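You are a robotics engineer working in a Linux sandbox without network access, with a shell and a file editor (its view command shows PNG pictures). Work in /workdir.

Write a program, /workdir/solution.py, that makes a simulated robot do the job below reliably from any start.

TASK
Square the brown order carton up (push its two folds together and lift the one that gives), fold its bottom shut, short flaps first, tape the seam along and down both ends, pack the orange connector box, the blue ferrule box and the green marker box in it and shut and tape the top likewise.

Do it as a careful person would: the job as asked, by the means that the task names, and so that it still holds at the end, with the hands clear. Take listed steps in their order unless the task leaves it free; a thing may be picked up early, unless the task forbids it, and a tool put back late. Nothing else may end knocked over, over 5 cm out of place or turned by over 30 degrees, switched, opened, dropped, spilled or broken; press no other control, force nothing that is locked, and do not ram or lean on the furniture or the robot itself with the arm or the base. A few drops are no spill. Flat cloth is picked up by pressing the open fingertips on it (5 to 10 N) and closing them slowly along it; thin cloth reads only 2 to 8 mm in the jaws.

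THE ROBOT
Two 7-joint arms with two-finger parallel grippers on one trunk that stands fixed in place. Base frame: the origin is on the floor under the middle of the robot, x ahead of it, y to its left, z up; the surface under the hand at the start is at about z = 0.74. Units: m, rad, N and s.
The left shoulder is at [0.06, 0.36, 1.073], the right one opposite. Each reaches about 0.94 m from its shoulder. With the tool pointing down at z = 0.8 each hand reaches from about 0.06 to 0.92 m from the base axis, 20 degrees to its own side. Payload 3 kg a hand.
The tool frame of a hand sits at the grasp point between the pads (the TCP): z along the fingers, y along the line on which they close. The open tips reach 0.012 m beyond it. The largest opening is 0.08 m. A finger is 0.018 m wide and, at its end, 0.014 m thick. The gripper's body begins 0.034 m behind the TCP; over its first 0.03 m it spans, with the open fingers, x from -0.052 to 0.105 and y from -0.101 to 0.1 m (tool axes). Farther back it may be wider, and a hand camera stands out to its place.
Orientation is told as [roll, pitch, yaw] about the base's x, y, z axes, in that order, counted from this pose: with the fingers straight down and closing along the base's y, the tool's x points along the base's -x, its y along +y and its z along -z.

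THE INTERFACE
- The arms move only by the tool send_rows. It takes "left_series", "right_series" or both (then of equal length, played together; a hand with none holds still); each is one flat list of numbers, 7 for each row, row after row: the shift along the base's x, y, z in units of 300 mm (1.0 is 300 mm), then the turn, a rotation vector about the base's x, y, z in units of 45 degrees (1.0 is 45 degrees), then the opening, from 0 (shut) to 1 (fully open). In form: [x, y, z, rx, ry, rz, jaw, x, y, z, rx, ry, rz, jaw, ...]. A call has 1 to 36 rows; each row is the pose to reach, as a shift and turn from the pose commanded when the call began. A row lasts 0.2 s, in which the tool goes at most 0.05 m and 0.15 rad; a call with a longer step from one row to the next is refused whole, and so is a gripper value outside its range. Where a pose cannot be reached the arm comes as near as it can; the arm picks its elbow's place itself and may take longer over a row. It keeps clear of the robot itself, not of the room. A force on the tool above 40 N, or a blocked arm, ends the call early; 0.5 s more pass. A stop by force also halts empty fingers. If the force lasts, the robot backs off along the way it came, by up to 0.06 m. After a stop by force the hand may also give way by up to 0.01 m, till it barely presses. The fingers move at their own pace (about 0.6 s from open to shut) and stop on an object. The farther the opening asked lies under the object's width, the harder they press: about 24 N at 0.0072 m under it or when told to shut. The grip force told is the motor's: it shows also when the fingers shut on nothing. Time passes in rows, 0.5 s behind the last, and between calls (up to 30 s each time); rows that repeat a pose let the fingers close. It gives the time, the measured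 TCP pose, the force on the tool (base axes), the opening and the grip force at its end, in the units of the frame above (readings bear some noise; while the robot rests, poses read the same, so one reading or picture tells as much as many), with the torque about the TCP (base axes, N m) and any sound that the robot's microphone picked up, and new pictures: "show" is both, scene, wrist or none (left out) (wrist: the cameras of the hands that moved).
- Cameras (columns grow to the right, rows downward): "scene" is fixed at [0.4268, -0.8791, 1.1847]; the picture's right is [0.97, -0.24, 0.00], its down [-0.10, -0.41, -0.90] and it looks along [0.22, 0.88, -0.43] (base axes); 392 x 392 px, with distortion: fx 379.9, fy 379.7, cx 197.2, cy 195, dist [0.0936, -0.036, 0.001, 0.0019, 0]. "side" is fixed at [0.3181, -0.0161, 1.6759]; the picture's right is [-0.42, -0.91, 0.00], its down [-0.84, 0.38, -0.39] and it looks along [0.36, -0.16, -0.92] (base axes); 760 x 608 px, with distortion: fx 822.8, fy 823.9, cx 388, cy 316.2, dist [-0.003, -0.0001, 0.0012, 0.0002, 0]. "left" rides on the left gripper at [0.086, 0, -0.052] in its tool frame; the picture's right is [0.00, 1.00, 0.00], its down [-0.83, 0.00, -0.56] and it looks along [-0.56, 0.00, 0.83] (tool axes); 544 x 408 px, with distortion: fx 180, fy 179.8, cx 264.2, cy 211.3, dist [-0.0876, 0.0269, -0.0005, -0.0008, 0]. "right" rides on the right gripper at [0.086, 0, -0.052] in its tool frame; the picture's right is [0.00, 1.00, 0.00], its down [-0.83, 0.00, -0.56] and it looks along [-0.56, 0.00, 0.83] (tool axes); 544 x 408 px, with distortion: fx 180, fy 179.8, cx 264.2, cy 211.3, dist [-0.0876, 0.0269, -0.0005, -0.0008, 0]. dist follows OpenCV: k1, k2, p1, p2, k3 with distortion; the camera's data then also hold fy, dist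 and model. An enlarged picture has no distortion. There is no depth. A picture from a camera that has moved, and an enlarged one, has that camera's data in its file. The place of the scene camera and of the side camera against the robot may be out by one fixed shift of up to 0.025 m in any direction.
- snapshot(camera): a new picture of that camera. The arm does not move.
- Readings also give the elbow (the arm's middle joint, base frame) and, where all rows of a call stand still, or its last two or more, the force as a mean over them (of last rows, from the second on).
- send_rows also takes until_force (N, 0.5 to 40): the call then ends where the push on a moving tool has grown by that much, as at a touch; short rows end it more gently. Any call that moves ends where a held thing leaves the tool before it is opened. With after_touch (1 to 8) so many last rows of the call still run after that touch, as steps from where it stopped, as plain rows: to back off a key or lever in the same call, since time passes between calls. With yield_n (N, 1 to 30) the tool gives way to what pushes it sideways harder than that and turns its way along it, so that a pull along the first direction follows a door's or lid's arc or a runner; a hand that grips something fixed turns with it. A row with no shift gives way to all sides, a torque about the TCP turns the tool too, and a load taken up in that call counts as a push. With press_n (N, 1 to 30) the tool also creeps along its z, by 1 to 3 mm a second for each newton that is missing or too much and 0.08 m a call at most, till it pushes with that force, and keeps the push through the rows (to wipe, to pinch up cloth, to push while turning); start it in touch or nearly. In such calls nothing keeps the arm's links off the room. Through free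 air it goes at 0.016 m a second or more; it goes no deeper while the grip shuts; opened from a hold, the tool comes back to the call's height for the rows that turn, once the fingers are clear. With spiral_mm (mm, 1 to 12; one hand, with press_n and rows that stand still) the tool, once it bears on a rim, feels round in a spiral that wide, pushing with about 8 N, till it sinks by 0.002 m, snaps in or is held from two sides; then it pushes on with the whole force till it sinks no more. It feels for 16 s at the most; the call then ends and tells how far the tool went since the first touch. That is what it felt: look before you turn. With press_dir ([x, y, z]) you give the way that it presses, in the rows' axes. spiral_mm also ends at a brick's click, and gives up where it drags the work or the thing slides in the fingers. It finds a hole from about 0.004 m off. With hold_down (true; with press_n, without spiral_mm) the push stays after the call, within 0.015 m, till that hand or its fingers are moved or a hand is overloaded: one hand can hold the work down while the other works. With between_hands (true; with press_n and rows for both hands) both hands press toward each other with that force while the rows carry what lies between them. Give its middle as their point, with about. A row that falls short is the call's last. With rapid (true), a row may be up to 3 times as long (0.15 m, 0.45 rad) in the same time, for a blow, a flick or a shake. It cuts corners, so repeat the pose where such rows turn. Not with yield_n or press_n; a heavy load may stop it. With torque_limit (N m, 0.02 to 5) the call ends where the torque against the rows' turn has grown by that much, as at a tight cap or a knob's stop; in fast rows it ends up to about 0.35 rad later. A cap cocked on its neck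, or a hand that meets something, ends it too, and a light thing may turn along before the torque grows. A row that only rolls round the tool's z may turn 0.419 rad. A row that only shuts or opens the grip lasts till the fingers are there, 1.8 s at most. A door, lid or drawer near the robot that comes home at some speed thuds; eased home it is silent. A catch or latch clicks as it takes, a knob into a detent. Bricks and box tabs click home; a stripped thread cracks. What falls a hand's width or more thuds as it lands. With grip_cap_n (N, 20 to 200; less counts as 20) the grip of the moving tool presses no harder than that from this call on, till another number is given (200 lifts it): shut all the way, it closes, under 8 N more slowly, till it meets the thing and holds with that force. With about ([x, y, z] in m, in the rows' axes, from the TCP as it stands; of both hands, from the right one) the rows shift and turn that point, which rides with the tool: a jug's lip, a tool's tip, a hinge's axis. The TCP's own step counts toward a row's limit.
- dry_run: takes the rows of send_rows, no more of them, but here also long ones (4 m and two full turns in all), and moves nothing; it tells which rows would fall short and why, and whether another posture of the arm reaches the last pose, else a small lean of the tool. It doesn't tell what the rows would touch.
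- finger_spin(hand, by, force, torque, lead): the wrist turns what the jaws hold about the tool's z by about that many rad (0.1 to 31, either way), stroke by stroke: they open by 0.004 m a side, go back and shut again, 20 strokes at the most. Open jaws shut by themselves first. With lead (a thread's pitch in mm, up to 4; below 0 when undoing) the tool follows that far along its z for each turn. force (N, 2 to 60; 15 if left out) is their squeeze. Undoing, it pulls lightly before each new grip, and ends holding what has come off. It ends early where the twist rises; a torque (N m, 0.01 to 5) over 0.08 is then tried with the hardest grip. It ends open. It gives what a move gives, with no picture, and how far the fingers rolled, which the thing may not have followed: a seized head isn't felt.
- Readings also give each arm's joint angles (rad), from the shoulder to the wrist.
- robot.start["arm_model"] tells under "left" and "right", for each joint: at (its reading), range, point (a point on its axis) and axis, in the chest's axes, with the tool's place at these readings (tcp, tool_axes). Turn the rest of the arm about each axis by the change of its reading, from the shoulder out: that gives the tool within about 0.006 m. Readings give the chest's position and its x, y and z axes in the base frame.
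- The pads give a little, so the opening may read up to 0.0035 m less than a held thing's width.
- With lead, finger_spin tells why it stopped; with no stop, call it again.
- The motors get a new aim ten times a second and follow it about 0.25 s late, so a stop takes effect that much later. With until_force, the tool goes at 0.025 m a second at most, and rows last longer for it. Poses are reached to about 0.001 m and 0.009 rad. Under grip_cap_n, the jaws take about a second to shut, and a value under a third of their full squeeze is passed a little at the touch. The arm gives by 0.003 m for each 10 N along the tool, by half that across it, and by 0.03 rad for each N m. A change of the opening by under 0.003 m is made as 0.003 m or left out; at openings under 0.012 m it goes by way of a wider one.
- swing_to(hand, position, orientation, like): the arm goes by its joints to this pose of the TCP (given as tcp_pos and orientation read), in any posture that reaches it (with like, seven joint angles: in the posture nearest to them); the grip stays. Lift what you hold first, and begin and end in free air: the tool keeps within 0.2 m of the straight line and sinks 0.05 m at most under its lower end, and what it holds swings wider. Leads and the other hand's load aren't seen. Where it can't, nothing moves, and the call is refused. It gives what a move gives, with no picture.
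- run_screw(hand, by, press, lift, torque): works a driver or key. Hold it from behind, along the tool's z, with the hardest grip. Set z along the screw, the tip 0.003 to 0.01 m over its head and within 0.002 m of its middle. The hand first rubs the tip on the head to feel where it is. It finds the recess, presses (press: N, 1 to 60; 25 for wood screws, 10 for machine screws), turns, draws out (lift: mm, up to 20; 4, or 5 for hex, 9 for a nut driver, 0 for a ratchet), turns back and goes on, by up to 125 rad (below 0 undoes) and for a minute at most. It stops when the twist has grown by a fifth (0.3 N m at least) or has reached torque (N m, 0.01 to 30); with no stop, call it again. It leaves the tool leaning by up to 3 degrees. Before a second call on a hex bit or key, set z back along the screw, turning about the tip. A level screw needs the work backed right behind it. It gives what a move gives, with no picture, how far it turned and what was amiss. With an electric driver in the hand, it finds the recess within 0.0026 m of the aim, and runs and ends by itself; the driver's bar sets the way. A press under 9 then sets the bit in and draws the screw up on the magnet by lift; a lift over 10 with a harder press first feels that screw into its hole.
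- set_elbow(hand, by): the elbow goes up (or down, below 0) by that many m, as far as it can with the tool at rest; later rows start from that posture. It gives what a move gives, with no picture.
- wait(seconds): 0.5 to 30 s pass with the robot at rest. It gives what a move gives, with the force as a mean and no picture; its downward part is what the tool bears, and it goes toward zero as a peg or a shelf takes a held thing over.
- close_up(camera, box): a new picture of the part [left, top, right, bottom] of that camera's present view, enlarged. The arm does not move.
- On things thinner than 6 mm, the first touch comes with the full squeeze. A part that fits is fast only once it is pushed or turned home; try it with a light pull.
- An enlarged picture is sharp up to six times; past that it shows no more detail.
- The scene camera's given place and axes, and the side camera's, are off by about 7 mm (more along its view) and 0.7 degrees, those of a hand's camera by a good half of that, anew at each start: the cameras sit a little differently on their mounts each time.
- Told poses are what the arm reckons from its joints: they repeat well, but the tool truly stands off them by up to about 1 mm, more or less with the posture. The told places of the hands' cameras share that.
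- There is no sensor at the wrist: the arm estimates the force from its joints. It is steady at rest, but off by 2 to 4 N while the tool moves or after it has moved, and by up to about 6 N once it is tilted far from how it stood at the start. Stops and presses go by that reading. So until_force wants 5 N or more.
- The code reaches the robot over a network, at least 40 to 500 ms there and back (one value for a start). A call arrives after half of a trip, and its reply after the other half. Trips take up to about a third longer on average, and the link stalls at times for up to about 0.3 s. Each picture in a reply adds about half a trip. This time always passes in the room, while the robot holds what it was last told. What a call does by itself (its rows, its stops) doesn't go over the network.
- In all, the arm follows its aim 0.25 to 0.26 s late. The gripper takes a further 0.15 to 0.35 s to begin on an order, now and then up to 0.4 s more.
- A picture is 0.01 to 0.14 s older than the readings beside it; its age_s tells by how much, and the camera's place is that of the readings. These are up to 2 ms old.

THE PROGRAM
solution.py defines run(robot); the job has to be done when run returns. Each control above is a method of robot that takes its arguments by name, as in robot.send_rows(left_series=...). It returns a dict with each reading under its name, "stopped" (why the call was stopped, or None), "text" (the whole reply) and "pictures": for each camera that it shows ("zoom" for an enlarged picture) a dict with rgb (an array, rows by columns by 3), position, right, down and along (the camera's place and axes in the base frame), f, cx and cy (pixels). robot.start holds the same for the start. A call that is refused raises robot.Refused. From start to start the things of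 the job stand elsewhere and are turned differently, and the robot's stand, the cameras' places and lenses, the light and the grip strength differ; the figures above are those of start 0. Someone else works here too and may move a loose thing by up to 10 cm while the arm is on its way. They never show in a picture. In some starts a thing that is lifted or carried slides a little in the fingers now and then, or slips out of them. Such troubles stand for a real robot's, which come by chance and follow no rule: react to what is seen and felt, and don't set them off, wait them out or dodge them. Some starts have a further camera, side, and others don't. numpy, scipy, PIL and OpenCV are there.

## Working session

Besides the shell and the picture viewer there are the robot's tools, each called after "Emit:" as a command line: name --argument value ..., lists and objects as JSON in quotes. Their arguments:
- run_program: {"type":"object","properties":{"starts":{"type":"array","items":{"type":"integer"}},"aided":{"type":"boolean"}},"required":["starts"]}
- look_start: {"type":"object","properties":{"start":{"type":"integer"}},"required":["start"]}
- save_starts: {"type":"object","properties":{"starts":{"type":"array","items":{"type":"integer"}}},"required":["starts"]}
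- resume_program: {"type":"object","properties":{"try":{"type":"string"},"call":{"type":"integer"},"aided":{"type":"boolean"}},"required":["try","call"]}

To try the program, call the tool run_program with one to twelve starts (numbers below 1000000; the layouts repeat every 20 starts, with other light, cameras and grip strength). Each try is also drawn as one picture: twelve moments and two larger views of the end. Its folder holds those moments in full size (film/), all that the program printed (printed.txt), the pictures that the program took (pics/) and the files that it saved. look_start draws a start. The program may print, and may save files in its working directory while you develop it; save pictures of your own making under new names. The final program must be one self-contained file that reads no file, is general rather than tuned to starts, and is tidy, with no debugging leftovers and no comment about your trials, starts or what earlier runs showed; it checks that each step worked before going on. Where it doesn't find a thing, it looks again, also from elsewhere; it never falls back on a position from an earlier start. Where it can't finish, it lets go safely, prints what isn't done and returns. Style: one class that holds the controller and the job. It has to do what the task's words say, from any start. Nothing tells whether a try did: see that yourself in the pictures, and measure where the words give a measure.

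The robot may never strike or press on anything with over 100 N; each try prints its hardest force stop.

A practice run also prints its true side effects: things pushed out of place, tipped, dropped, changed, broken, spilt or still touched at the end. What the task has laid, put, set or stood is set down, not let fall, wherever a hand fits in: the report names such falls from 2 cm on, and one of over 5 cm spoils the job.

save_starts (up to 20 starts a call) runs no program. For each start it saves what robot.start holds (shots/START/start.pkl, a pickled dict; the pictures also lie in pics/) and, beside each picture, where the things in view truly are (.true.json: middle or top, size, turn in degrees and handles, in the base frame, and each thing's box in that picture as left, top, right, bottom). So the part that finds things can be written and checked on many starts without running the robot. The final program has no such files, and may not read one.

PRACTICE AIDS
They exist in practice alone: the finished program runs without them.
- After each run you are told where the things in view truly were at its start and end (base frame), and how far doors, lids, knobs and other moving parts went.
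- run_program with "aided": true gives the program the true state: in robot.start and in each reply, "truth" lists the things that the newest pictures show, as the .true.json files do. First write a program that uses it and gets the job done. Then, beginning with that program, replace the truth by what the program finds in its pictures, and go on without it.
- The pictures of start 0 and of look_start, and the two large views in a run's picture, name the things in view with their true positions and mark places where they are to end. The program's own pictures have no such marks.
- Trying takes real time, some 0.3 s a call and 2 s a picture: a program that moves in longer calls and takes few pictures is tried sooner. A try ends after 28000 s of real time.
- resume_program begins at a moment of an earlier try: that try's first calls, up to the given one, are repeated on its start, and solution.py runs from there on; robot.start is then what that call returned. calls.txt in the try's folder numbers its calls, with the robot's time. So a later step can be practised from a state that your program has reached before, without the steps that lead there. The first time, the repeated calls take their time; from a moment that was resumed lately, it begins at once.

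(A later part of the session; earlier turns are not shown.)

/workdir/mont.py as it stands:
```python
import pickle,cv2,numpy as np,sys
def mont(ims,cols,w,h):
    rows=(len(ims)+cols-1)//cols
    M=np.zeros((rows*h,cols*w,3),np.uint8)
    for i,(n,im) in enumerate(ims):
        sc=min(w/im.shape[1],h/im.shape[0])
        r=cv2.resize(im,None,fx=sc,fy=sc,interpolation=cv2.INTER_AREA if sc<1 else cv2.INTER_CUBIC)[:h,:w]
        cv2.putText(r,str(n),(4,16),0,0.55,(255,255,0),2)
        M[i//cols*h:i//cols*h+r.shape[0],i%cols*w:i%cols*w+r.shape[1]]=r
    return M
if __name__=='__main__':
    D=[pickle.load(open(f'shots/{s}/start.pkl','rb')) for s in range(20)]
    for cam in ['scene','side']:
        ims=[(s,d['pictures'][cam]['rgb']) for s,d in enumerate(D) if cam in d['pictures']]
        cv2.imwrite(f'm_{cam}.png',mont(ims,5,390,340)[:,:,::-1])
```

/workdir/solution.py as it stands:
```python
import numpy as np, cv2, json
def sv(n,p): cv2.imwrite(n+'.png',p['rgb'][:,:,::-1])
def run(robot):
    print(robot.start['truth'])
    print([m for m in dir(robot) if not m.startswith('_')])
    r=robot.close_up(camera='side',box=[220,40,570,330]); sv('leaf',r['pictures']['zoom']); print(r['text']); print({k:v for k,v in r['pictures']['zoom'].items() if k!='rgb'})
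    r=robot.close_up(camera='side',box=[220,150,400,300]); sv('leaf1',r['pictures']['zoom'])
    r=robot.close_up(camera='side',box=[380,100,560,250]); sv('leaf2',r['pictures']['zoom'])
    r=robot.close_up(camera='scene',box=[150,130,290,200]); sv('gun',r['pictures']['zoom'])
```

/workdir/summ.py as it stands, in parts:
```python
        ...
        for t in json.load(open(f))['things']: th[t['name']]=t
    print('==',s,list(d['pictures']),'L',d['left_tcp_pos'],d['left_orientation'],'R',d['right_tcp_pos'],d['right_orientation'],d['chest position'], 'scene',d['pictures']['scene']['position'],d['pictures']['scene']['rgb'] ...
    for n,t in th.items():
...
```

Emit:
run_program --starts '[16]' --aided true

```text
start 16: the program ran to its end; ended at 1 s after 4 calls; force stops 0; side effects: none; picture: runs/002_start16/film.png
truly, at the start (base frame, m): brown order carton middle [0.484, -0.185, 0.742], turned -108.0 degrees; orange connector box middle [0.308, 0.077, 0.76], turned -113.0 degrees; brown order carton inside top [0.442, -0.172, 0.823], turned -108.0 degrees; blue ferrule box middle [0.615, 0.023, 0.758], turned 81.0 degrees; green marker box middle [0.472, 0.118, 0.756], turned 180.0 degrees; brown order carton back top flap middle [0.523, -0.365, 0.751], turned to 0.0 degrees (shut 90.0, open 0.0); brown order carton back wall middle [0.436, -0.338, 0.751], turned to 178.0 degrees (shut 90.0, open 0.0); brown order carton front top flap middle [0.572, -0.213, 0.742], turned to 0.0 degrees (shut 90.0, open 0.0); brown order carton back bottom flap middle [0.349, -0.31, 0.751], turned to 0.0 degrees (shut 90.0, open 0.0); brown order carton left top flap middle [0.577, -0.183, 0.748], turned to 0.0 degrees (shut 90.0, open 0.0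); brown order carton right bottom flap middle [0.343, -0.34, 0.745], turned to -0.0 degrees (shut 90.0, open 0.0); brown order carton left wall middle [0.494, -0.157, 0.748], turned to 2.0 degrees (shut 90.0, open 0.0); carton leaflet middle [0.799, -0.28, 0.873], turned -90.0 degrees; brown order carton front bottom flap middle [0.397, -0.158, 0.742], turned to 0.0 degrees (shut 90.0, open 0.0); blue tape gun middle [0.424, -0.616, 0.769], turned 10.0 degrees; brown order carton left bottom flap middle [0.41, -0.13, 0.748], turned to 0.0 degrees (shut 90.0, open 0.0)
truly, at the end (base frame, m): brown order carton middle [0.484, -0.185, 0.742], turned -108.0 degrees; orange connector box middle [0.308, 0.077, 0.76], turned -113.0 degrees; brown order carton inside top [0.442, -0.172, 0.823], turned -108.0 degrees; blue ferrule box middle [0.615, 0.023, 0.758], turned 81.0 degrees; green marker box middle [0.472, 0.118, 0.756], turned 180.0 degrees; brown order carton back top flap middle [0.523, -0.365, 0.751], turned to 0.0 degrees (shut 90.0, open 0.0); brown order carton back wall middle [0.436, -0.338, 0.751], turned to 178.0 degrees (shut 90.0, open 0.0); brown order carton front top flap middle [0.572, -0.213, 0.742], turned to 0.0 degrees (shut 90.0, open 0.0); brown order carton back bottom flap middle [0.349, -0.31, 0.751], turned to 0.0 degrees (shut 90.0, open 0.0); brown order carton left top flap middle [0.577, -0.183, 0.748], turned to 0.0 degrees (shut 90.0, open 0.0); brown order carton right bottom flap middle [0.343, -0.34, 0.745], turned to -0.0 degrees (shut 90.0, open 0.0); brown order carton left wall middle [0.494, -0.157, 0.748], turned to 2.0 degrees (shut 90.0, open 0.0); carton leaflet middle [0.799, -0.28, 0.873], turned -90.0 degrees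; brown order carton front bottom flap middle [0.397, -0.158, 0.742], turned to 0.0 degrees (shut 90.0, open 0.0); blue tape gun middle [0.424, -0.616, 0.769], turned 10.0 degrees; brown order carton left bottom flap middle [0.41, -0.13, 0.748], turned to 0.0 degrees (shut 90.0, open 0.0)
truly, parts that move: brown order carton back top flap turns from 90 (shut) to 0 (open) degrees: 0 at the start, 0 to 0 on the way, 0 at the end; brown order carton back wall turns from 90 (shut) to 0 (open) degrees: 178 at the start, 178 to 178 on the way, 178 at the end; brown order carton front top flap turns from 90 (shut) to 0 (open) degrees: 0 at the start, 0 to 0 on the way, 0 at the end; brown order carton back bottom flap turns from 90 (shut) to 0 (open) degrees: 0 at the start, 0 to 0 on the way, 0 at the end; brown order carton left top flap turns from 90 (shut) to 0 (open) degrees: 0 at the start, 0 to 0 on the way, 0 at the end; brown order carton right bottom flap turns from 90 (shut) to 0 (open) degrees: -0 at the start, -0 to -0 on the way, -0 at the end; brown order carton left wall turns from 90 (shut) to 0 (open) degrees: 2 at the start, 2 to 2 on the way, 2 at the end; brown order carton front bottom flap turns from 90 (shut) to 0 (open) degrees: 0 at the start, 0 to 0 on the way, 0 at the end
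ot': [0.484, -0.353, 0.751], 'now': 0.0, 'shut_open': [90.0, 0.0]}, {'name': 'brown order carton back wall', 'centre': [0.436, -0.338, 0.751], 'moves': 'turns', 'axis': [-0.95, 0.3, 0.0], 'pivot': [0.403, -0.442, 0.749], 'now': 178.0, 'shut_open': [90.0, 0.0]}, {'name': 'brown order carton front top flap', 'centre': [0.572, -0.213, 0.742], 'handles': [[0.602, -0.223, 0.742]], 'moves': 'turns', 'axis': [-0.3, -0.95, 0.0], 'pivot': [0.533, -0.201, 0.742], 'now': 0.0, 'shut_open': [90.0, 0.0]}, {'name': 'brown order carton back bottom flap', 'centre': [0.349, -0.31, 0.751], 'handles': [[0.307, -0.334, 0.751]], 'moves': 'turns', 'axis': [-0.3, -0.95, 0.0], 'pivot': [0.388, -0.322, 0.751], 'now': 0.0, 'shut_open': [90.0, 0.0]}, {'name': 'brown order carton left top flap', 'centre': [0.577, -0.183, 0.748], 'handles': [[0.608, -0.193, 0.748]], 'moves': 'turns', 'axis': [0.3, 0.95, -0.03], 'pivot': [0.538, -0.171, 0.748], 'now': 0.0, 'shut_open': [90.0, 0.0]}, {'name': 'brown order carton right bottom flap', 'centre': [0.343, -0.34, 0.745], 'handles': [[0.321, -0.306, 0.744]], 'moves': 'turns', 'axis': [0.3, 0.95, -0.03], 'pivot': [0.382, -0.352, 0.745], 'now': -0.0, 'shut_open': [90.0, 0.0]}, {'name': 'brown order carton left wall', 'centre': [0.494, -0.157, 0.748], 'moves': 'turns', 'axis': [-0.95, 0.3, 0.0], 'pivot': [0.469, -0.233, 0.749], 'now': 2.0, 'shut_open': [90.0, 0.0]}, {'name': 'carton leaflet', 'centre': [0.799, -0.28, 0.873], 'size': [0.42, 0.193, 0.265], 'yaw': -90.0, 'tilt': 0, 'foot_top_z': [0.74, 1.005]}, {'name': 'brown order carton front bottom flap', 'centre': [0.397, -0.158, 0.742], 'handles': [[0.378, -0.114, 0.742]], 'moves': 'turns', 'axis': [0.3, 0.95, 0.0], 'pivot': [0.436, -0.17, 0.742], 'now': 0.0, 'shut_open': [90.0, 0.0]}, {'name': 'blue tape gun',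 'centre': [0.424, -0.616, 0.769], 'size': [0.307, 0.125, 0.058], 'yaw': 10.0, 'tilt': 0, 'foot_top_z': [0.74, 0.798], 'handles': [[0.335, -0.649, 0.769]]}, {'name': 'brown order carton left bottom flap', 'centre': [0.41, -0.13, 0.748], 'handles': [[0.372, -0.145, 0.749]], 'moves': 'turns', 'axis': [-0.3, -0.95, 0.03], 'pivot': [0.449, -0.142, 0.748], 'now': 0.0, 'shut_open': [90.0, 0.0]}]
['Refused', 'start']
2.09 times; it has an f, cx and cy of its own
{'position': array([ 0.1107, -0.0206,  2.0605]), 'right': array([-0.3384, -0.941 ,  0.    ]), 'down': array([-0.8936,  0.3213, -0.3134]), 'along': array([ 0.2949, -0.1061, -0.9496]), 'f': 1764.4, 'cx': 365.3, 'cy': 577.8, 'age_s': 0.055}
```

```bash
cd /workdir; ls -R runs/002_start16 | head -50; cat runs/002_start16/calls.txt; ls
```

```text
runs/002_start16:
calls.txt
film
film.png
gun.png
leaf.png
leaf1.png
leaf2.png
pics
printed.txt
solution.py

runs/002_start16/film:
00_0s.png
01_0s.png
02_0s.png
03_0s.png
04_0s.png
05_0s.png
06_1s.png
07_1s.png
08_1s.png
09_1s.png
10_1s.png
11_1s.png

runs/002_start16/pics:
000_left.json
000_left.png
000_right.json
000_right.png
000_scene.json
000_scene.png
000_side.json
000_side.png
001_zoom.json
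001_zoom.png
002_zoom.json
002_zoom.png
003_zoom.json
003_zoom.png
004_zoom.json
004_zoom.png
1 0.2 s close_up
2 0.5 s close_up
3 0.8 s close_up
4 1.1 s close_up
m_scene.png
m_side.png
mont.py
pics
runs
shots
solution.py
start0
summ.py
```

View /workdir/runs/002_start16/leaf.png

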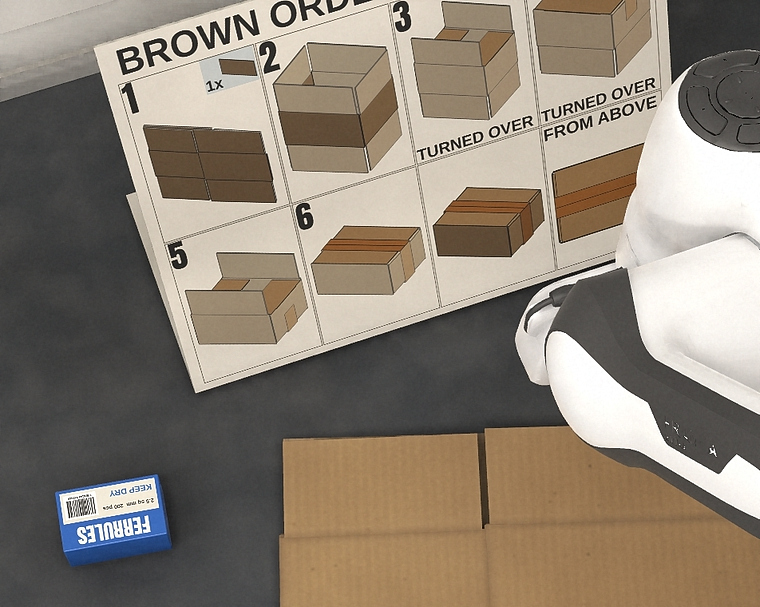

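View /workdir/runs/002_start16/gun.png

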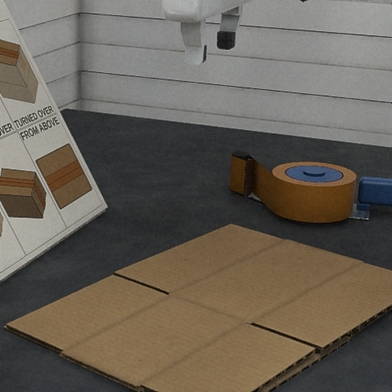

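View /workdir/runs/002_start16/film.png

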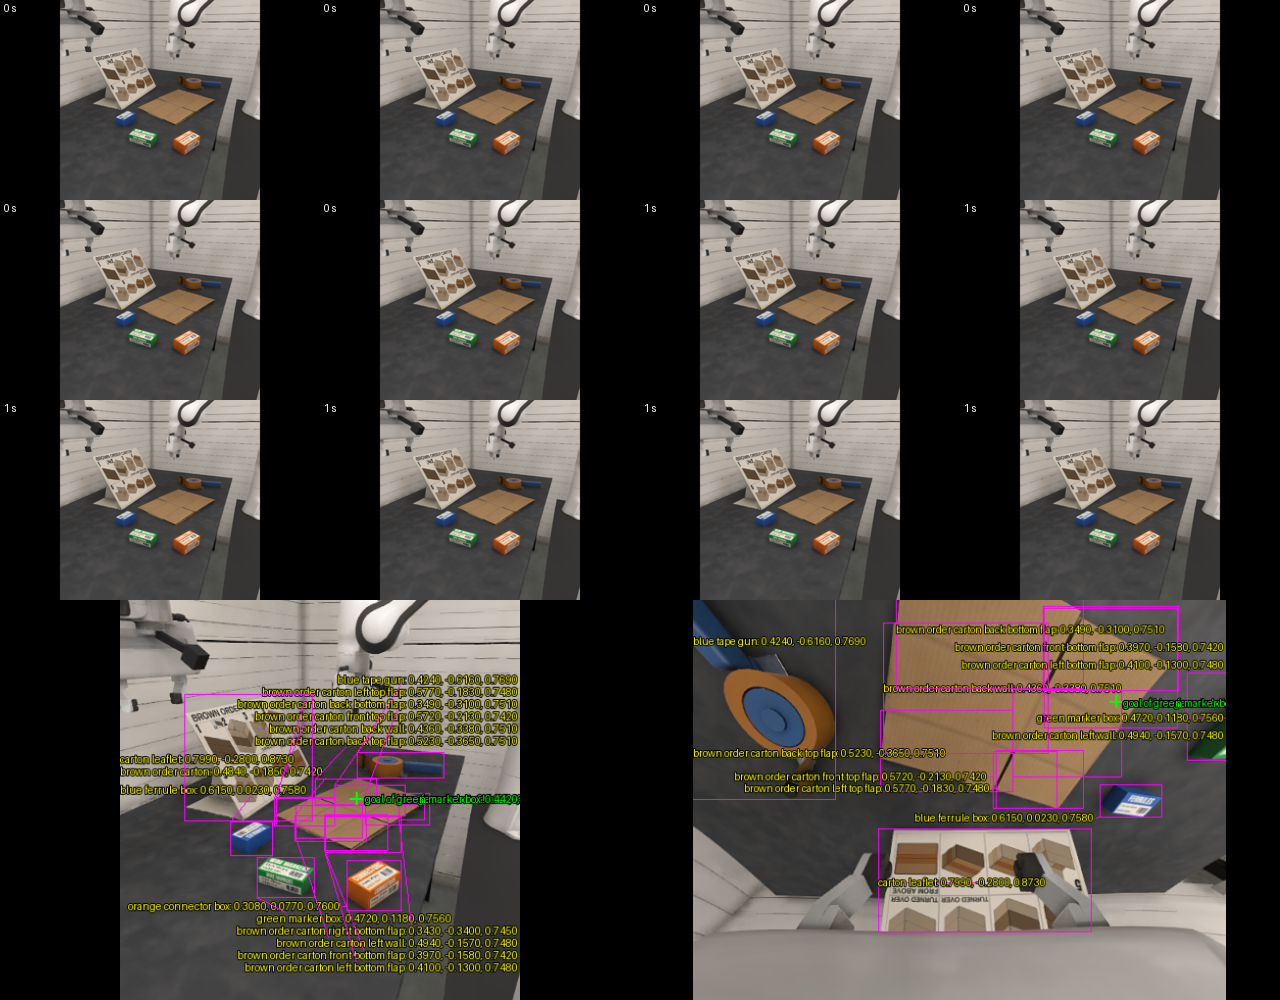

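```bash
mkdir -p /workdir/dev; cd /workdir; cat > dev/base.py <<'E'
import numpy as np, cv2, json, pickle, os, time
from scipy.spatial.transform import Rotation as Rot, Slerp
R0=np.diag([-1.,1.,-1.])
Z=np.array([0,0,1.])
def A(*a): return np.array(a,float)
def rot(ax,deg): return Rot.from_rotvec(np.array(ax,float)/np.linalg.norm(ax)*np.radians(deg)).as_matrix()
def rz(d): return rot([0,0,1],d)
def ry(d): return rot([0,1,0],d)
def rx(d): return rot([1,0,0],d)
def down(yaw=0): return rz(yaw)@R0
def unit(v): v=np.array(v,float); return v/np.linalg.norm(v)
def frame(z,x):
    z=unit(z); x=np.array(x,float); x=unit(x-z*(x@z)); return np.c_[x,np.cross(z,x),z]
def rv(R): return Rot.from_matrix(R).as_rotvec()
np.set_printoptions(precision=4,suppress=True,linewidth=160)
class Bot:
    def __init__(s,robot):
        s.r=robot; s.last=robot.start; s.n=0; s.truth={}
        s.p={};s.R={};s.j={}
        s.take(robot.start)
        for h in('left','right'):
            s.sync(h); s.j[h]=1.0 if s.last[h+'_grip_width']>0.079 and s.last[h+'_grasp_force']<2 else (0. if s.last[h+'_grasp_force']>2 else s.last[h+'_grip_width']/0.08)
    def take(s,r):
        if 'left_tcp_pos' in r: s.last=r
        for t in r.get('truth') or []: s.truth[t['name'].replace('brown order ','')]=t
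        return r
    def pos(s,h): return np.array(s.last[h+'_tcp_pos'])
    def ori(s,h): return Rot.from_euler('xyz',s.last[h+'_orientation']).as_matrix()@R0
    def F(s,h): return np.array(s.last[h+'_contact_force'])
    def q(s,h): return np.array(s.last[h+'_joint angles'])
    def sync(s,h): s.p[h]=s.pos(h); s.R[h]=s.ori(h)
    def interp(s,h,wps,step,astep):
        out=[];p,R,j=s.p[h],s.R[h],s.j[h]
        for w in wps:
            p1=p if w[0] is None else np.array(w[0],float); R1=R if len(w)<2 or w[1] is None else w[1]; j1=j if len(w)<3 or w[2] is None else w[2]
            d=rv(R1@R.T); n=max(1,int(np.ceil(max(np.linalg.norm(p1-p)/step,np.linalg.norm(d)/astep)-1e-6)))
            if len(w)>3: n=max(n,w[3])
            for i in range(1,n+1): out.append((p+(p1-p)*i/n,Rot.from_rotvec(d*i/n).as_matrix()@R,j1))
            p,R,j=p1,R1,j1
        return out
    def rows(s,rows,**kw):
        n=max(len(v) for v in rows.values())
        rows={h:v+[v[-1]]*(n-len(v)) for h,v in rows.items()}
        i=0
        while i<n:
            k=min(36,n-i)
            while True:
                big=max(np.linalg.norm(rv(v[m][1]@s.R[h].T)) for h,v in rows.items() for m in range(i,i+k))
                if big<2.9 or k==1: break
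                k-=1
            a={}
            for h,v in rows.items():
                a[h+'_series']=[float(x) for (p,R,j) in v[i:i+k] for x in (*((p-s.p[h])/0.3),*(rv(R@s.R[h].T)/(np.pi/4)),j)]
            r=s.take(s.r.send_rows(**a,**kw)); s.n+=1
            for h,v in rows.items(): s.p[h],s.R[h],s.j[h]=v[i+k-1]
            if r['stopped']:
                print('  stop:',r['stopped'])
                for h in rows: s.sync(h)
                return r
            i+=k
        return r
    def go(s,h,*wps,step=0.04,astep=0.14,**kw):
        return s.rows({h:s.interp(h,wps,step,astep)},**kw)
    def go2(s,L,Rr,step=0.04,astep=0.14,**kw):
        return s.rows({'left':s.interp('left',L,step,astep),'right':s.interp('right',Rr,step,astep)},**kw)
    def jaw(s,h,j,**kw): return s.rows({h:[(s.p[h],s.R[h],j)]},**kw)
    def swing(s,h,p,R,like=None):
        kw={} if like is None else {'like':[float(x) for x in like]}
        r=s.take(s.r.swing_to(hand=h,position=[float(x) for x in p],orientation=[float(x) for x in Rot.from_matrix(R@R0.T).as_euler('xyz')],**kw)); s.n+=1; s.sync(h); return r
    def snap(s,cam,name=None,box=None):
        r=s.take(s.r.snapshot(camera=cam) if box is None else s.r.close_up(camera=cam,box=[int(x) for x in box])); s.n+=1
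        p=r['pictures'][cam if box is None else 'zoom']
        if name:
            cv2.imwrite(name+'.png',p['rgb'][:,:,::-1]); pickle.dump((p,dict(s.truth)),open(name+'.pkl','wb'))
        return p
    def st(s,tag,*hs):
        print(tag,'#%d'%s.n,' | '.join('%s p%s e%s F%s M%s w%.4f g%.0f'%(h[0],s.pos(h),np.round((s.pos(h)-s.p[h])*1000,1),np.round(s.F(h),1),np.round(s.last[h+'_moment'],2),s.last[h+'_grip_width'],s.last[h+'_grasp_force']) for h in hs or('left','right')), [l for l in s.last['text'].split('\n') if not l.startswith(('left_','right_','t:','chest'))])
    def angles(s):
        return ' '.join('%s=%.0f'%(''.join(w[0] if w!='back' else 'k' for w in n.split()[1:]),t['now']) for n,t in sorted(s.truth.items()) if 'now' in t)
def proj(p,X):
    X=np.atleast_2d(X)-p['position']; c=np.c_[X@p['right'],X@p['down'],X@p['along']]
    x,y=c[:,0]/c[:,2],c[:,1]/c[:,2]
    if 'dist' in p:
        k1,k2,p1,p2,k3=p['dist']; r2=x*x+y*y; k=1+k1*r2+k2*r2*r2+k3*r2**3
        x,y=x*k+2*p1*x*y+p2*(r2+2*x*x),y*k+p1*(r2+2*y*y)+2*p2*x*y
    return np.c_[p['f']*x+p['cx'],p.get('fy',p['f'])*y+p['cy']]
def boxfor(p,X,m=5):
    u=proj(p,X); h,w=p['rgb'].shape[:2]
    return [max(0,u[:,0].min()-m),max(0,u[:,1].min()-m),min(w,u[:,0].max()+m),min(h,u[:,1].max()+m)]
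def cube(c,r): return np.array(c)+np.array([[a,b,d] for a in(-1,1) for b in(-1,1) for d in(-1,1)])*r
CAM=A(0.086,0,-0.052); CAMDIR=A(-0.56,0,0.83)
def lookpose(target,dirn,dist,up):
    "tool pose such that camera looks along dirn at target; up = rough direction of tool x"
    Rc=frame(dirn,up); T=frame(CAMDIR,[1,0,0]); R=Rc@T.T
    return np.array(target)-unit(dirn)*dist-R@CAM,R
E
cat > mk.sh <<'E'
#!/bin/bash
cd /workdir; cat "$@" > solution.py
E
chmod +x mk.sh
cat > dev/e1.py <<'E'
def run(robot):
    print(os.getcwd(), os.path.exists('/workdir/dev'))
    b=Bot(robot)
    g=b.truth['blue tape gun']; c=np.array(g['centre']); Rg=rz(g['yaw'])
    print(g)
    h='right'
    def view(name,t,d,dist,up,r):
        p,R=lookpose(t,d,dist,up)
        b.go(h,(p,R)); b.st(name,h)
        pic=b.snap(h,name)
        b.snap(h,name+'z',boxfor(pic,cube(t,r)))
    view('top',c,-Z,0.28,[-1,0,0],A(.15,.08,.01))
    nose=c+Rg@A(0.11,0,0)
    view('topn',nose,-Z,0.2,[-1,0,0],A(.05,.05,.02))
    view('s1',nose,Rg@A(0,-1,-1.2),0.22,Rg@A(0,1,0),A(.05,.04,.02))
    view('s2',nose,Rg@A(0,1,-1.2),0.22,Rg@A(-1,0,0),A(.05,.04,.02))
    view('s3',c,Rg@A(0,1,-1.2),0.3,Rg@A(-1,0,0),A(.13,.04,.02))
E
./mk.sh dev/base.py dev/e1.py
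```

```text
(no output)
```

Emit:
run_program --starts '[12]' --aided true

```text
start 12: the program ran to its end; ended at 15 s after 15 calls; force stops 0; side effects: none; picture: runs/003_start12/film.png
truly, at the start (base frame, m): brown order carton middle [0.53, -0.122, 0.742], turned -87.0 degrees; orange connector box middle [0.429, 0.093, 0.76], turned -53.0 degrees; brown order carton inside top [0.485, -0.124, 0.823], turned -87.0 degrees; blue ferrule box middle [0.574, 0.065, 0.758], turned -179.0 degrees; green marker box middle [0.735, 0.05, 0.756], turned -55.0 degrees; brown order carton back wall middle [0.537, -0.282, 0.751], turned to 178.0 degrees (shut 90.0, open 0.0); brown order carton right wall middle [0.538, -0.312, 0.745], turned to 2.0 degrees (shut 90.0, open 0.0); brown order carton back bottom flap middle [0.446, -0.286, 0.751], turned to 0.0 degrees (shut 90.0, open 0.0); brown order carton right bottom flap middle [0.451, -0.316, 0.745], turned to -0.0 degrees (shut 90.0, open 0.0); brown order carton back top flap middle [0.628, -0.278, 0.751], turned to 0.0 degrees (shut 90.0, open 0.0); blue tape gun middle [0.562, -0.501, 0.769], turned 18.0 degrees; brown order carton front bottom flap middle [0.439, -0.126, 0.742], turned to 0.0 degrees (shut 90.0, open 0.0); brown order carton left wall middle [0.528, -0.092, 0.748], turned to 2.0 degrees (shut 90.0, open 0.0); brown order carton front top flap middle [0.621, -0.118, 0.742], turned to 0.0 degrees (shut 90.0, open 0.0); brown order carton left bottom flap middle [0.441, -0.096, 0.748], turned to 0.0 degrees (shut 90.0, open 0.0); brown order carton left top flap middle [0.616, -0.088, 0.748], turned to 0.0 degrees (shut 90.0, open 0.0)
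truly, at the end (base frame, m): brown order carton middle [0.53, -0.122, 0.742], turned -87.0 degrees; orange connector box middle [0.429, 0.093, 0.76], turned -53.0 degrees; brown order carton inside top [0.485, -0.124, 0.823], turned -87.0 degrees; blue ferrule box middle [0.574, 0.065, 0.758], turned -179.0 degrees; green marker box middle [0.735, 0.05, 0.756], turned -55.0 degrees; blue tape gun middle [0.562, -0.501, 0.769], turned 18.0 degrees; brown order carton right top flap middle [0.625, -0.308, 0.745], turned to -0.0 degrees (shut 90.0, open 0.0); brown order carton right wall middle [0.538, -0.312, 0.745], turned to 2.0 degrees (shut 90.0, open 0.0); brown order carton back top flap middle [0.628, -0.278, 0.751], turned to 0.0 degrees (shut 90.0, open 0.0); brown order carton back wall middle [0.537, -0.282, 0.751], turned to 178.0 degrees (shut 90.0, open 0.0); brown order carton right bottom flap middle [0.451, -0.316, 0.745], turned to -0.0 degrees (shut 90.0, open 0.0); brown order carton left top flap middle [0.616, -0.088, 0.748], turned to 0.0 degrees (shut 90.0, open 0.0); brown order carton back bottom flap middle [0.446, -0.286, 0.751], turned to 0.0 degrees (shut 90.0, open 0.0); brown order carton left wall middle [0.528, -0.092, 0.748], turned to 2.0 degrees (shut 90.0, open 0.0); brown order carton front top flap middle [0.621, -0.118, 0.742], turned to 0.0 degrees (shut 90.0, open 0.0); brown order carton left bottom flap middle [0.441, -0.096, 0.748], turned to 0.0 degrees (shut 90.0, open 0.0)
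truly, parts that move: brown order carton back wall turns from 90 (shut) to 0 (open) degrees: 178 at the start, 178 to 178 on the way, 178 at the end; brown order carton right wall turns from 90 (shut) to 0 (open) degrees: 2 at the start, 2 to 2 on the way, 2 at the end; brown order carton back bottom flap turns from 90 (shut) to 0 (open) degrees: 0 at the start, 0 to 0 on the way, 0 at the end; brown order carton right bottom flap turns from 90 (shut) to 0 (open) degrees: -0 at the start, -0 to -0 on the way, -0 at the end; brown order carton back top flap turns from 90 (shut) to 0 (open) degrees: 0 at the start, 0 to 0 on the way, 0 at the end; brown order carton front bottom flap turns from 90 (shut) to 0 (open) degrees: 0 at the start, 0 to 0 on the way, 0 at the end; brown order carton left wall turns from 90 (shut) to 0 (open) degrees: 2 at the start, 2 to 2 on the way, 2 at the end; brown order carton front top flap turns from 90 (shut) to 0 (open) degrees: 0 at the start, 0 to 0 on the way, 0 at the end
/workdir/runs/003_start12 True
{'name': 'blue tape gun', 'centre': [0.562, -0.501, 0.769], 'size': [0.307, 0.125, 0.058], 'yaw': 18.0, 'tilt': 0, 'foot_top_z': [0.74, 0.798], 'handles': [[0.478, -0.546, 0.769]]}
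top #1 r p[ 0.6038 -0.5004  0.9584] e[-0.4  0.6  0.6] F[ 0.9  1.  -1.5] M[-0.12  0.4  -0.15] w0.0800 g0 ["right joints allow a turn about the tool's z of: [2.443, -3.665]"]
topn #4 r p[ 0.708  -0.4681  0.8786] e[-0.8 -1.1  0.8] F[ 2.8 -0.4  0.2] M[-0.04  0.41 -0.32] w0.0800 g0 ["right joints allow a turn about the tool's z of: [2.443, -3.665]"]
s1 #7 r p[ 0.6515 -0.4203  0.8944] e[ 0.3 -0.9 -0.6] F[ 1.7  0.6 -1. ] M[-0.1   0.16 -0.22] w0.0800 g0 ["right joints allow a turn about the tool's z of: [1.571, -5.411]"]
s2 #10 r p[ 0.7127 -0.5067  0.8735] e[-19.5  25.7   5.6] F[ 3.  -0.9  0.3] M[-0.05  0.41 -0.2 ] w0.0800 g0 ['right hand out of reach, approached as far as the arm can: row 12 (row 12: the arm is stretched; short by 0.005 m and 0.052 rad)', "right joints allow a turn about the tool's z of: [2.443, -3.316]"]
s3 #13 r p[ 0.6241 -0.5889  0.9346] e[-19.3  26.2   5.2] F[ 3.5 -0.1  0.3] M[0.   0.51 0.  ] w0.0800 g0 ["right joints allow a turn about the tool's z of: [2.793, -3.491]"]
```

```bash
cd /workdir; cat > m.py <<'E'
import sys,cv2,glob,os
from mont import mont
# usage: m.py out cols w h files...
out,cols,w,h=sys.argv[1],*map(int,sys.argv[2:5])
ims=[(os.path.basename(f)[:-4],cv2.imread(f)) for f in sys.argv[5:]]
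cv2.imwrite(out,mont(ims,cols,w,h))
E
cd runs/003_start12; python3 ../../m.py /workdir/v.png 3 600 450 topz.png topnz.png s1z.png s2z.png s3z.png top.png
```

```text
(no output)
```

View /workdir/v.png

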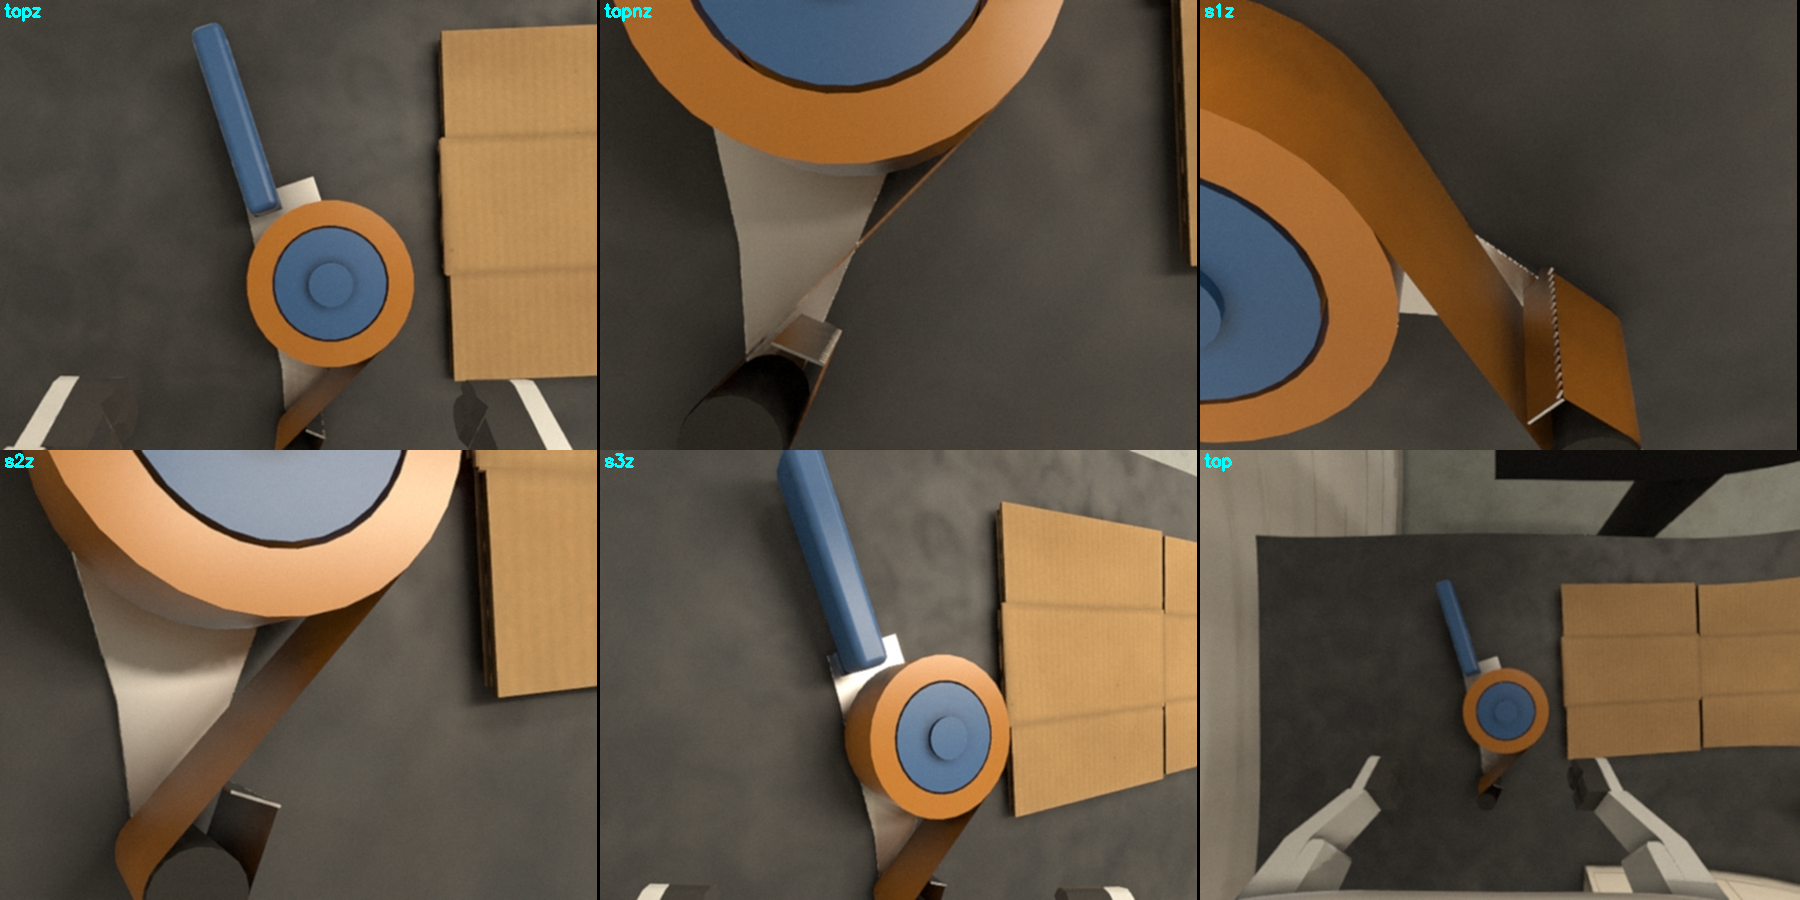

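```bash
cd /workdir; cat > dev/e1.py <<'E'
def run(robot):
    b=Bot(robot)
    g=b.truth['blue tape gun']; c=np.array(g['centre']); Rg=rz(g['yaw'])
    h='right'
    def view(name,t,d,dist,up,r):
        p,R=lookpose(t,d,dist,up)
        b.go(h,(p,R)); b.st(name,h); b.sync(h)
        pic=b.snap(h,name)
        b.snap(h,name+'z',boxfor(pic,cube(t,r)))
    view('top',c,-Z,0.35,[-1,0,0],A(.18,.09,.01))
    nose=c+Rg@A(0.135,-0.02,0)
    view('topn',nose,-Z,0.17,[-1,0,0],A(.035,.035,.02))
    view('toph',c+Rg@A(-.09,-.02,0),-Z,0.2,[-1,0,0],A(.09,.05,.02))
    view('s1',nose,Rg@A(0,-1,-0.8),0.2,Rg@A(0,1,0),A(.04,.04,.03))
    view('s3',c+Rg@A(-.07,-.02,0),Rg@A(0,-1,-0.8),0.25,Rg@A(0,1,0),A(.1,.04,.03))
    view('s2',nose,Rg@A(0,1,-1),0.2,Rg@A(-1,0,0),A(.04,.04,.03))
E
./mk.sh dev/base.py dev/e1.py
python3 - <<'E'
import re
s=open('/workdir/dev/base.py').read()
s=s.replace("""            if r['stopped']:
""","""            for h in rows:
                if h+' hand out of reach' in r['text']: print('  REACH',[l for l in r['text'].split('\\n') if 'out of reach' in l]); s.sync(h)
            if r['stopped']:
""")
s=s.replace("if not l.startswith(('left_','right_','t:','chest'))","if not l.startswith(('left_','right_','t:','chest')) and 'joints allow' not in l")
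open('/workdir/dev/base.py','w').write(s)
E
./mk.sh dev/base.py dev/e1.py
```

```text
(no output)
```

Emit:
run_program --starts '[17]' --aided true

```text
start 17: the program ran to its end; ended at 20 s after 18 calls; force stops 0; side effects: none; picture: runs/004_start17/film.png
truly, at the start (base frame, m): brown order carton middle [0.394, -0.118, 0.742], turned -100.0 degrees; orange connector box middle [0.446, 0.136, 0.76], turned -171.0 degrees; brown order carton inside top [0.351, -0.11, 0.823], turned -100.0 degrees; blue ferrule box middle [0.326, 0.223, 0.758], turned 141.0 degrees; green marker box middle [0.649, 0.158, 0.756], turned 18.0 degrees; brown order carton back top flap middle [0.456, -0.292, 0.751], turned to 0.0 degrees (shut 90.0, open 0.0); brown order carton front top flap middle [0.484, -0.134, 0.742], turned to 0.0 degrees (shut 90.0, open 0.0); brown order carton back wall middle [0.366, -0.275, 0.751], turned to 178.0 degrees (shut 90.0, open 0.0); brown order carton left top flap middle [0.486, -0.104, 0.748], turned to 0.0 degrees (shut 90.0, open 0.0); carton leaflet middle [0.723, -0.205, 0.873], turned -90.0 degrees; brown order carton left wall middle [0.4, -0.088, 0.748], turned to 2.0 degrees (shut 90.0, open 0.0); brown order carton back bottom flap middle [0.276, -0.259, 0.751], turned to 0.0 degrees (shut 90.0, open 0.0); brown order carton front bottom flap middle [0.305, -0.102, 0.742], turned to 0.0 degrees (shut 90.0, open 0.0); brown order carton left bottom flap middle [0.314, -0.073, 0.748], turned to 0.0 degrees (shut 90.0, open 0.0); blue tape gun middle [0.454, -0.494, 0.769], turned -1.0 degrees
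truly, at the end (base frame, m): brown order carton middle [0.394, -0.118, 0.742], turned -100.0 degrees; orange connector box middle [0.446, 0.136, 0.76], turned -171.0 degrees; brown order carton inside top [0.351, -0.11, 0.823], turned -100.0 degrees; blue ferrule box middle [0.326, 0.223, 0.758], turned 141.0 degrees; green marker box middle [0.649, 0.158, 0.756], turned 18.0 degrees; blue tape gun middle [0.454, -0.494, 0.769], turned -1.0 degrees; brown order carton right top flap middle [0.446, -0.321, 0.745], turned to -0.0 degrees (shut 90.0, open 0.0); brown order carton back top flap middle [0.456, -0.292, 0.751], turned to 0.0 degrees (shut 90.0, open 0.0); carton leaflet middle [0.723, -0.205, 0.873], turned -90.0 degrees; brown order carton right wall middle [0.36, -0.305, 0.745], turned to 2.0 degrees (shut 90.0, open 0.0); brown order carton back wall middle [0.366, -0.275, 0.751], turned to 178.0 degrees (shut 90.0, open 0.0)
truly, parts that move: brown order carton back top flap turns from 90 (shut) to 0 (open) degrees: 0 at the start, 0 to 0 on the way, 0 at the end; brown order carton front top flap turns from 90 (shut) to 0 (open) degrees: 0 at the start, 0 to 0 on the way, 0 at the end; brown order carton back wall turns from 90 (shut) to 0 (open) degrees: 178 at the start, 178 to 178 on the way, 178 at the end; brown order carton left top flap turns from 90 (shut) to 0 (open) degrees: 0 at the start, 0 to 0 on the way, 0 at the end; brown order carton left wall turns from 90 (shut) to 0 (open) degrees: 2 at the start, 2 to 2 on the way, 2 at the end; brown order carton back bottom flap turns from 90 (shut) to 0 (open) degrees: 0 at the start, 0 to 0 on the way, 0 at the end; brown order carton front bottom flap turns from 90 (shut) to 0 (open)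 degrees: 0 at the start, 0 to 0 on the way, 0 at the end; brown order carton left bottom flap turns from 90 (shut) to 0 (open) degrees: 0 at the start, 0 to 0 on the way, 0 at the end
top #1 r p[ 0.4959 -0.4942  1.0279] e[-0.3 -0.2  0.1] F[ 0.1 -0.8 -1.3] M[0.31 0.21 0.03] w0.0801 g0 []
topn #4 r p[ 0.6307 -0.516   0.8473] e[-0.1  0.4 -0.5] F[ 0.7 -0.6 -1.7] M[0.29 0.13 0.03] w0.0801 g0 []
toph #7 r p[ 0.4071 -0.513   0.8782] e[ 1.2 -0.6  0.4] F[-0.7 -1.2 -1. ] M[ 0.33  0.01 -0.06] w0.0801 g0 []
s1 #10 r p[ 0.5882 -0.4581  0.8693] e[-1.5 -0.3 -0.6] F[-0.7 -0.3 -0.2] M[ 0.06 -0.04  0.03] w0.0801 g0 []
s3 #13 r p[ 0.3869 -0.4142  0.9013] e[1.5 1.  0.1] F[-0.4 -0.3  0.2] M[ 0.06 -0.04  0.18] w0.0801 g0 []
s2 #16 r p[ 0.6302 -0.5932  0.8476] e[0.7 0.8 1.7] F[1.1 0.2 0.1] M[ 0.23  0.07 -0.07] w0.0801 g0 []
```

```bash
cd /workdir; cat > rect.py <<'E'
import sys,pickle; sys.path.insert(0,'/workdir/dev')
from base import *
def rect(p,o,ex,ey,xr,yr,res,grid=0.01):
    xs=np.arange(xr[0],xr[1],res); ys=np.arange(yr[1],yr[0],-res)
    X,Y=np.meshgrid(xs,ys); P=o+X.reshape(-1,1)*ex+Y.reshape(-1,1)*ey
    u=proj(p,P).astype(np.float32).reshape(*X.shape,2)
    im=cv2.remap(p['rgb'],u[...,0],u[...,1],cv2.INTER_CUBIC)
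    im=(255*(im/255.)**0.6).astype(np.uint8)
    if grid:
        ov=im.copy()
        for x in np.arange(np.ceil(xr[0]/grid),xr[1]/grid):
            c=int(round((x*grid-xr[0])/res)); cv2.line(ov,(c,0),(c,im.shape[0]),(0,255,0),1); cv2.putText(im,'%d'%round(x*grid*1000),(c+1,im.shape[0]-4),0,.35,(255,255,0),1)
        for y in np.arange(np.ceil(yr[0]/grid),yr[1]/grid):
            c=int(round((yr[1]-y*grid)/res)); cv2.line(ov,(0,c),(im.shape[1],c),(0,255,0),1); cv2.putText(im,'%d'%round(y*grid*1000),(1,c-1),0,.35,(255,255,0),1)
        im=cv2.addWeighted(im,.75,ov,.25,0)
    return im
E
python3 - <<'E'
from rect import *
d='runs/004_start17/'
c=A(0.454,-0.494,0.769); Rg=rz(-1)
p,_=pickle.load(open(d+'topz.pkl','rb'))
a=rect(p,c+A(0,0,0.024),Rg[:,0],Rg[:,1],(-.17,.17),(-.075,.075),0.00025,0.02)
p,_=pickle.load(open(d+'topnz.pkl','rb'))
b=rect(p,c+A(0,0,0.024),Rg[:,0],Rg[:,1],(.1,.168),(-.055,.005),0.0001,0.01)
p,_=pickle.load(open(d+'tophz.pkl','rb'))
e=rect(p,c+A(0,0,0.015),Rg[:,0],Rg[:,1],(-.17,0),(-.075,.075),0.00025,0.02)
print(a.shape,b.shape,e.shape)
cv2.imwrite('v.png',np.vstack([a[:600,:1360],np.hstack([b[:600,:680],e[:600,:680]])])[:,:,::-1])
E
cd runs/004_start17; python3 ../../m.py /workdir/v2.png 3 560 450 s1z.png s2z.png s3z.png
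```

```text
(600, 1360, 3) (600, 680, 3) (600, 680, 3)
```

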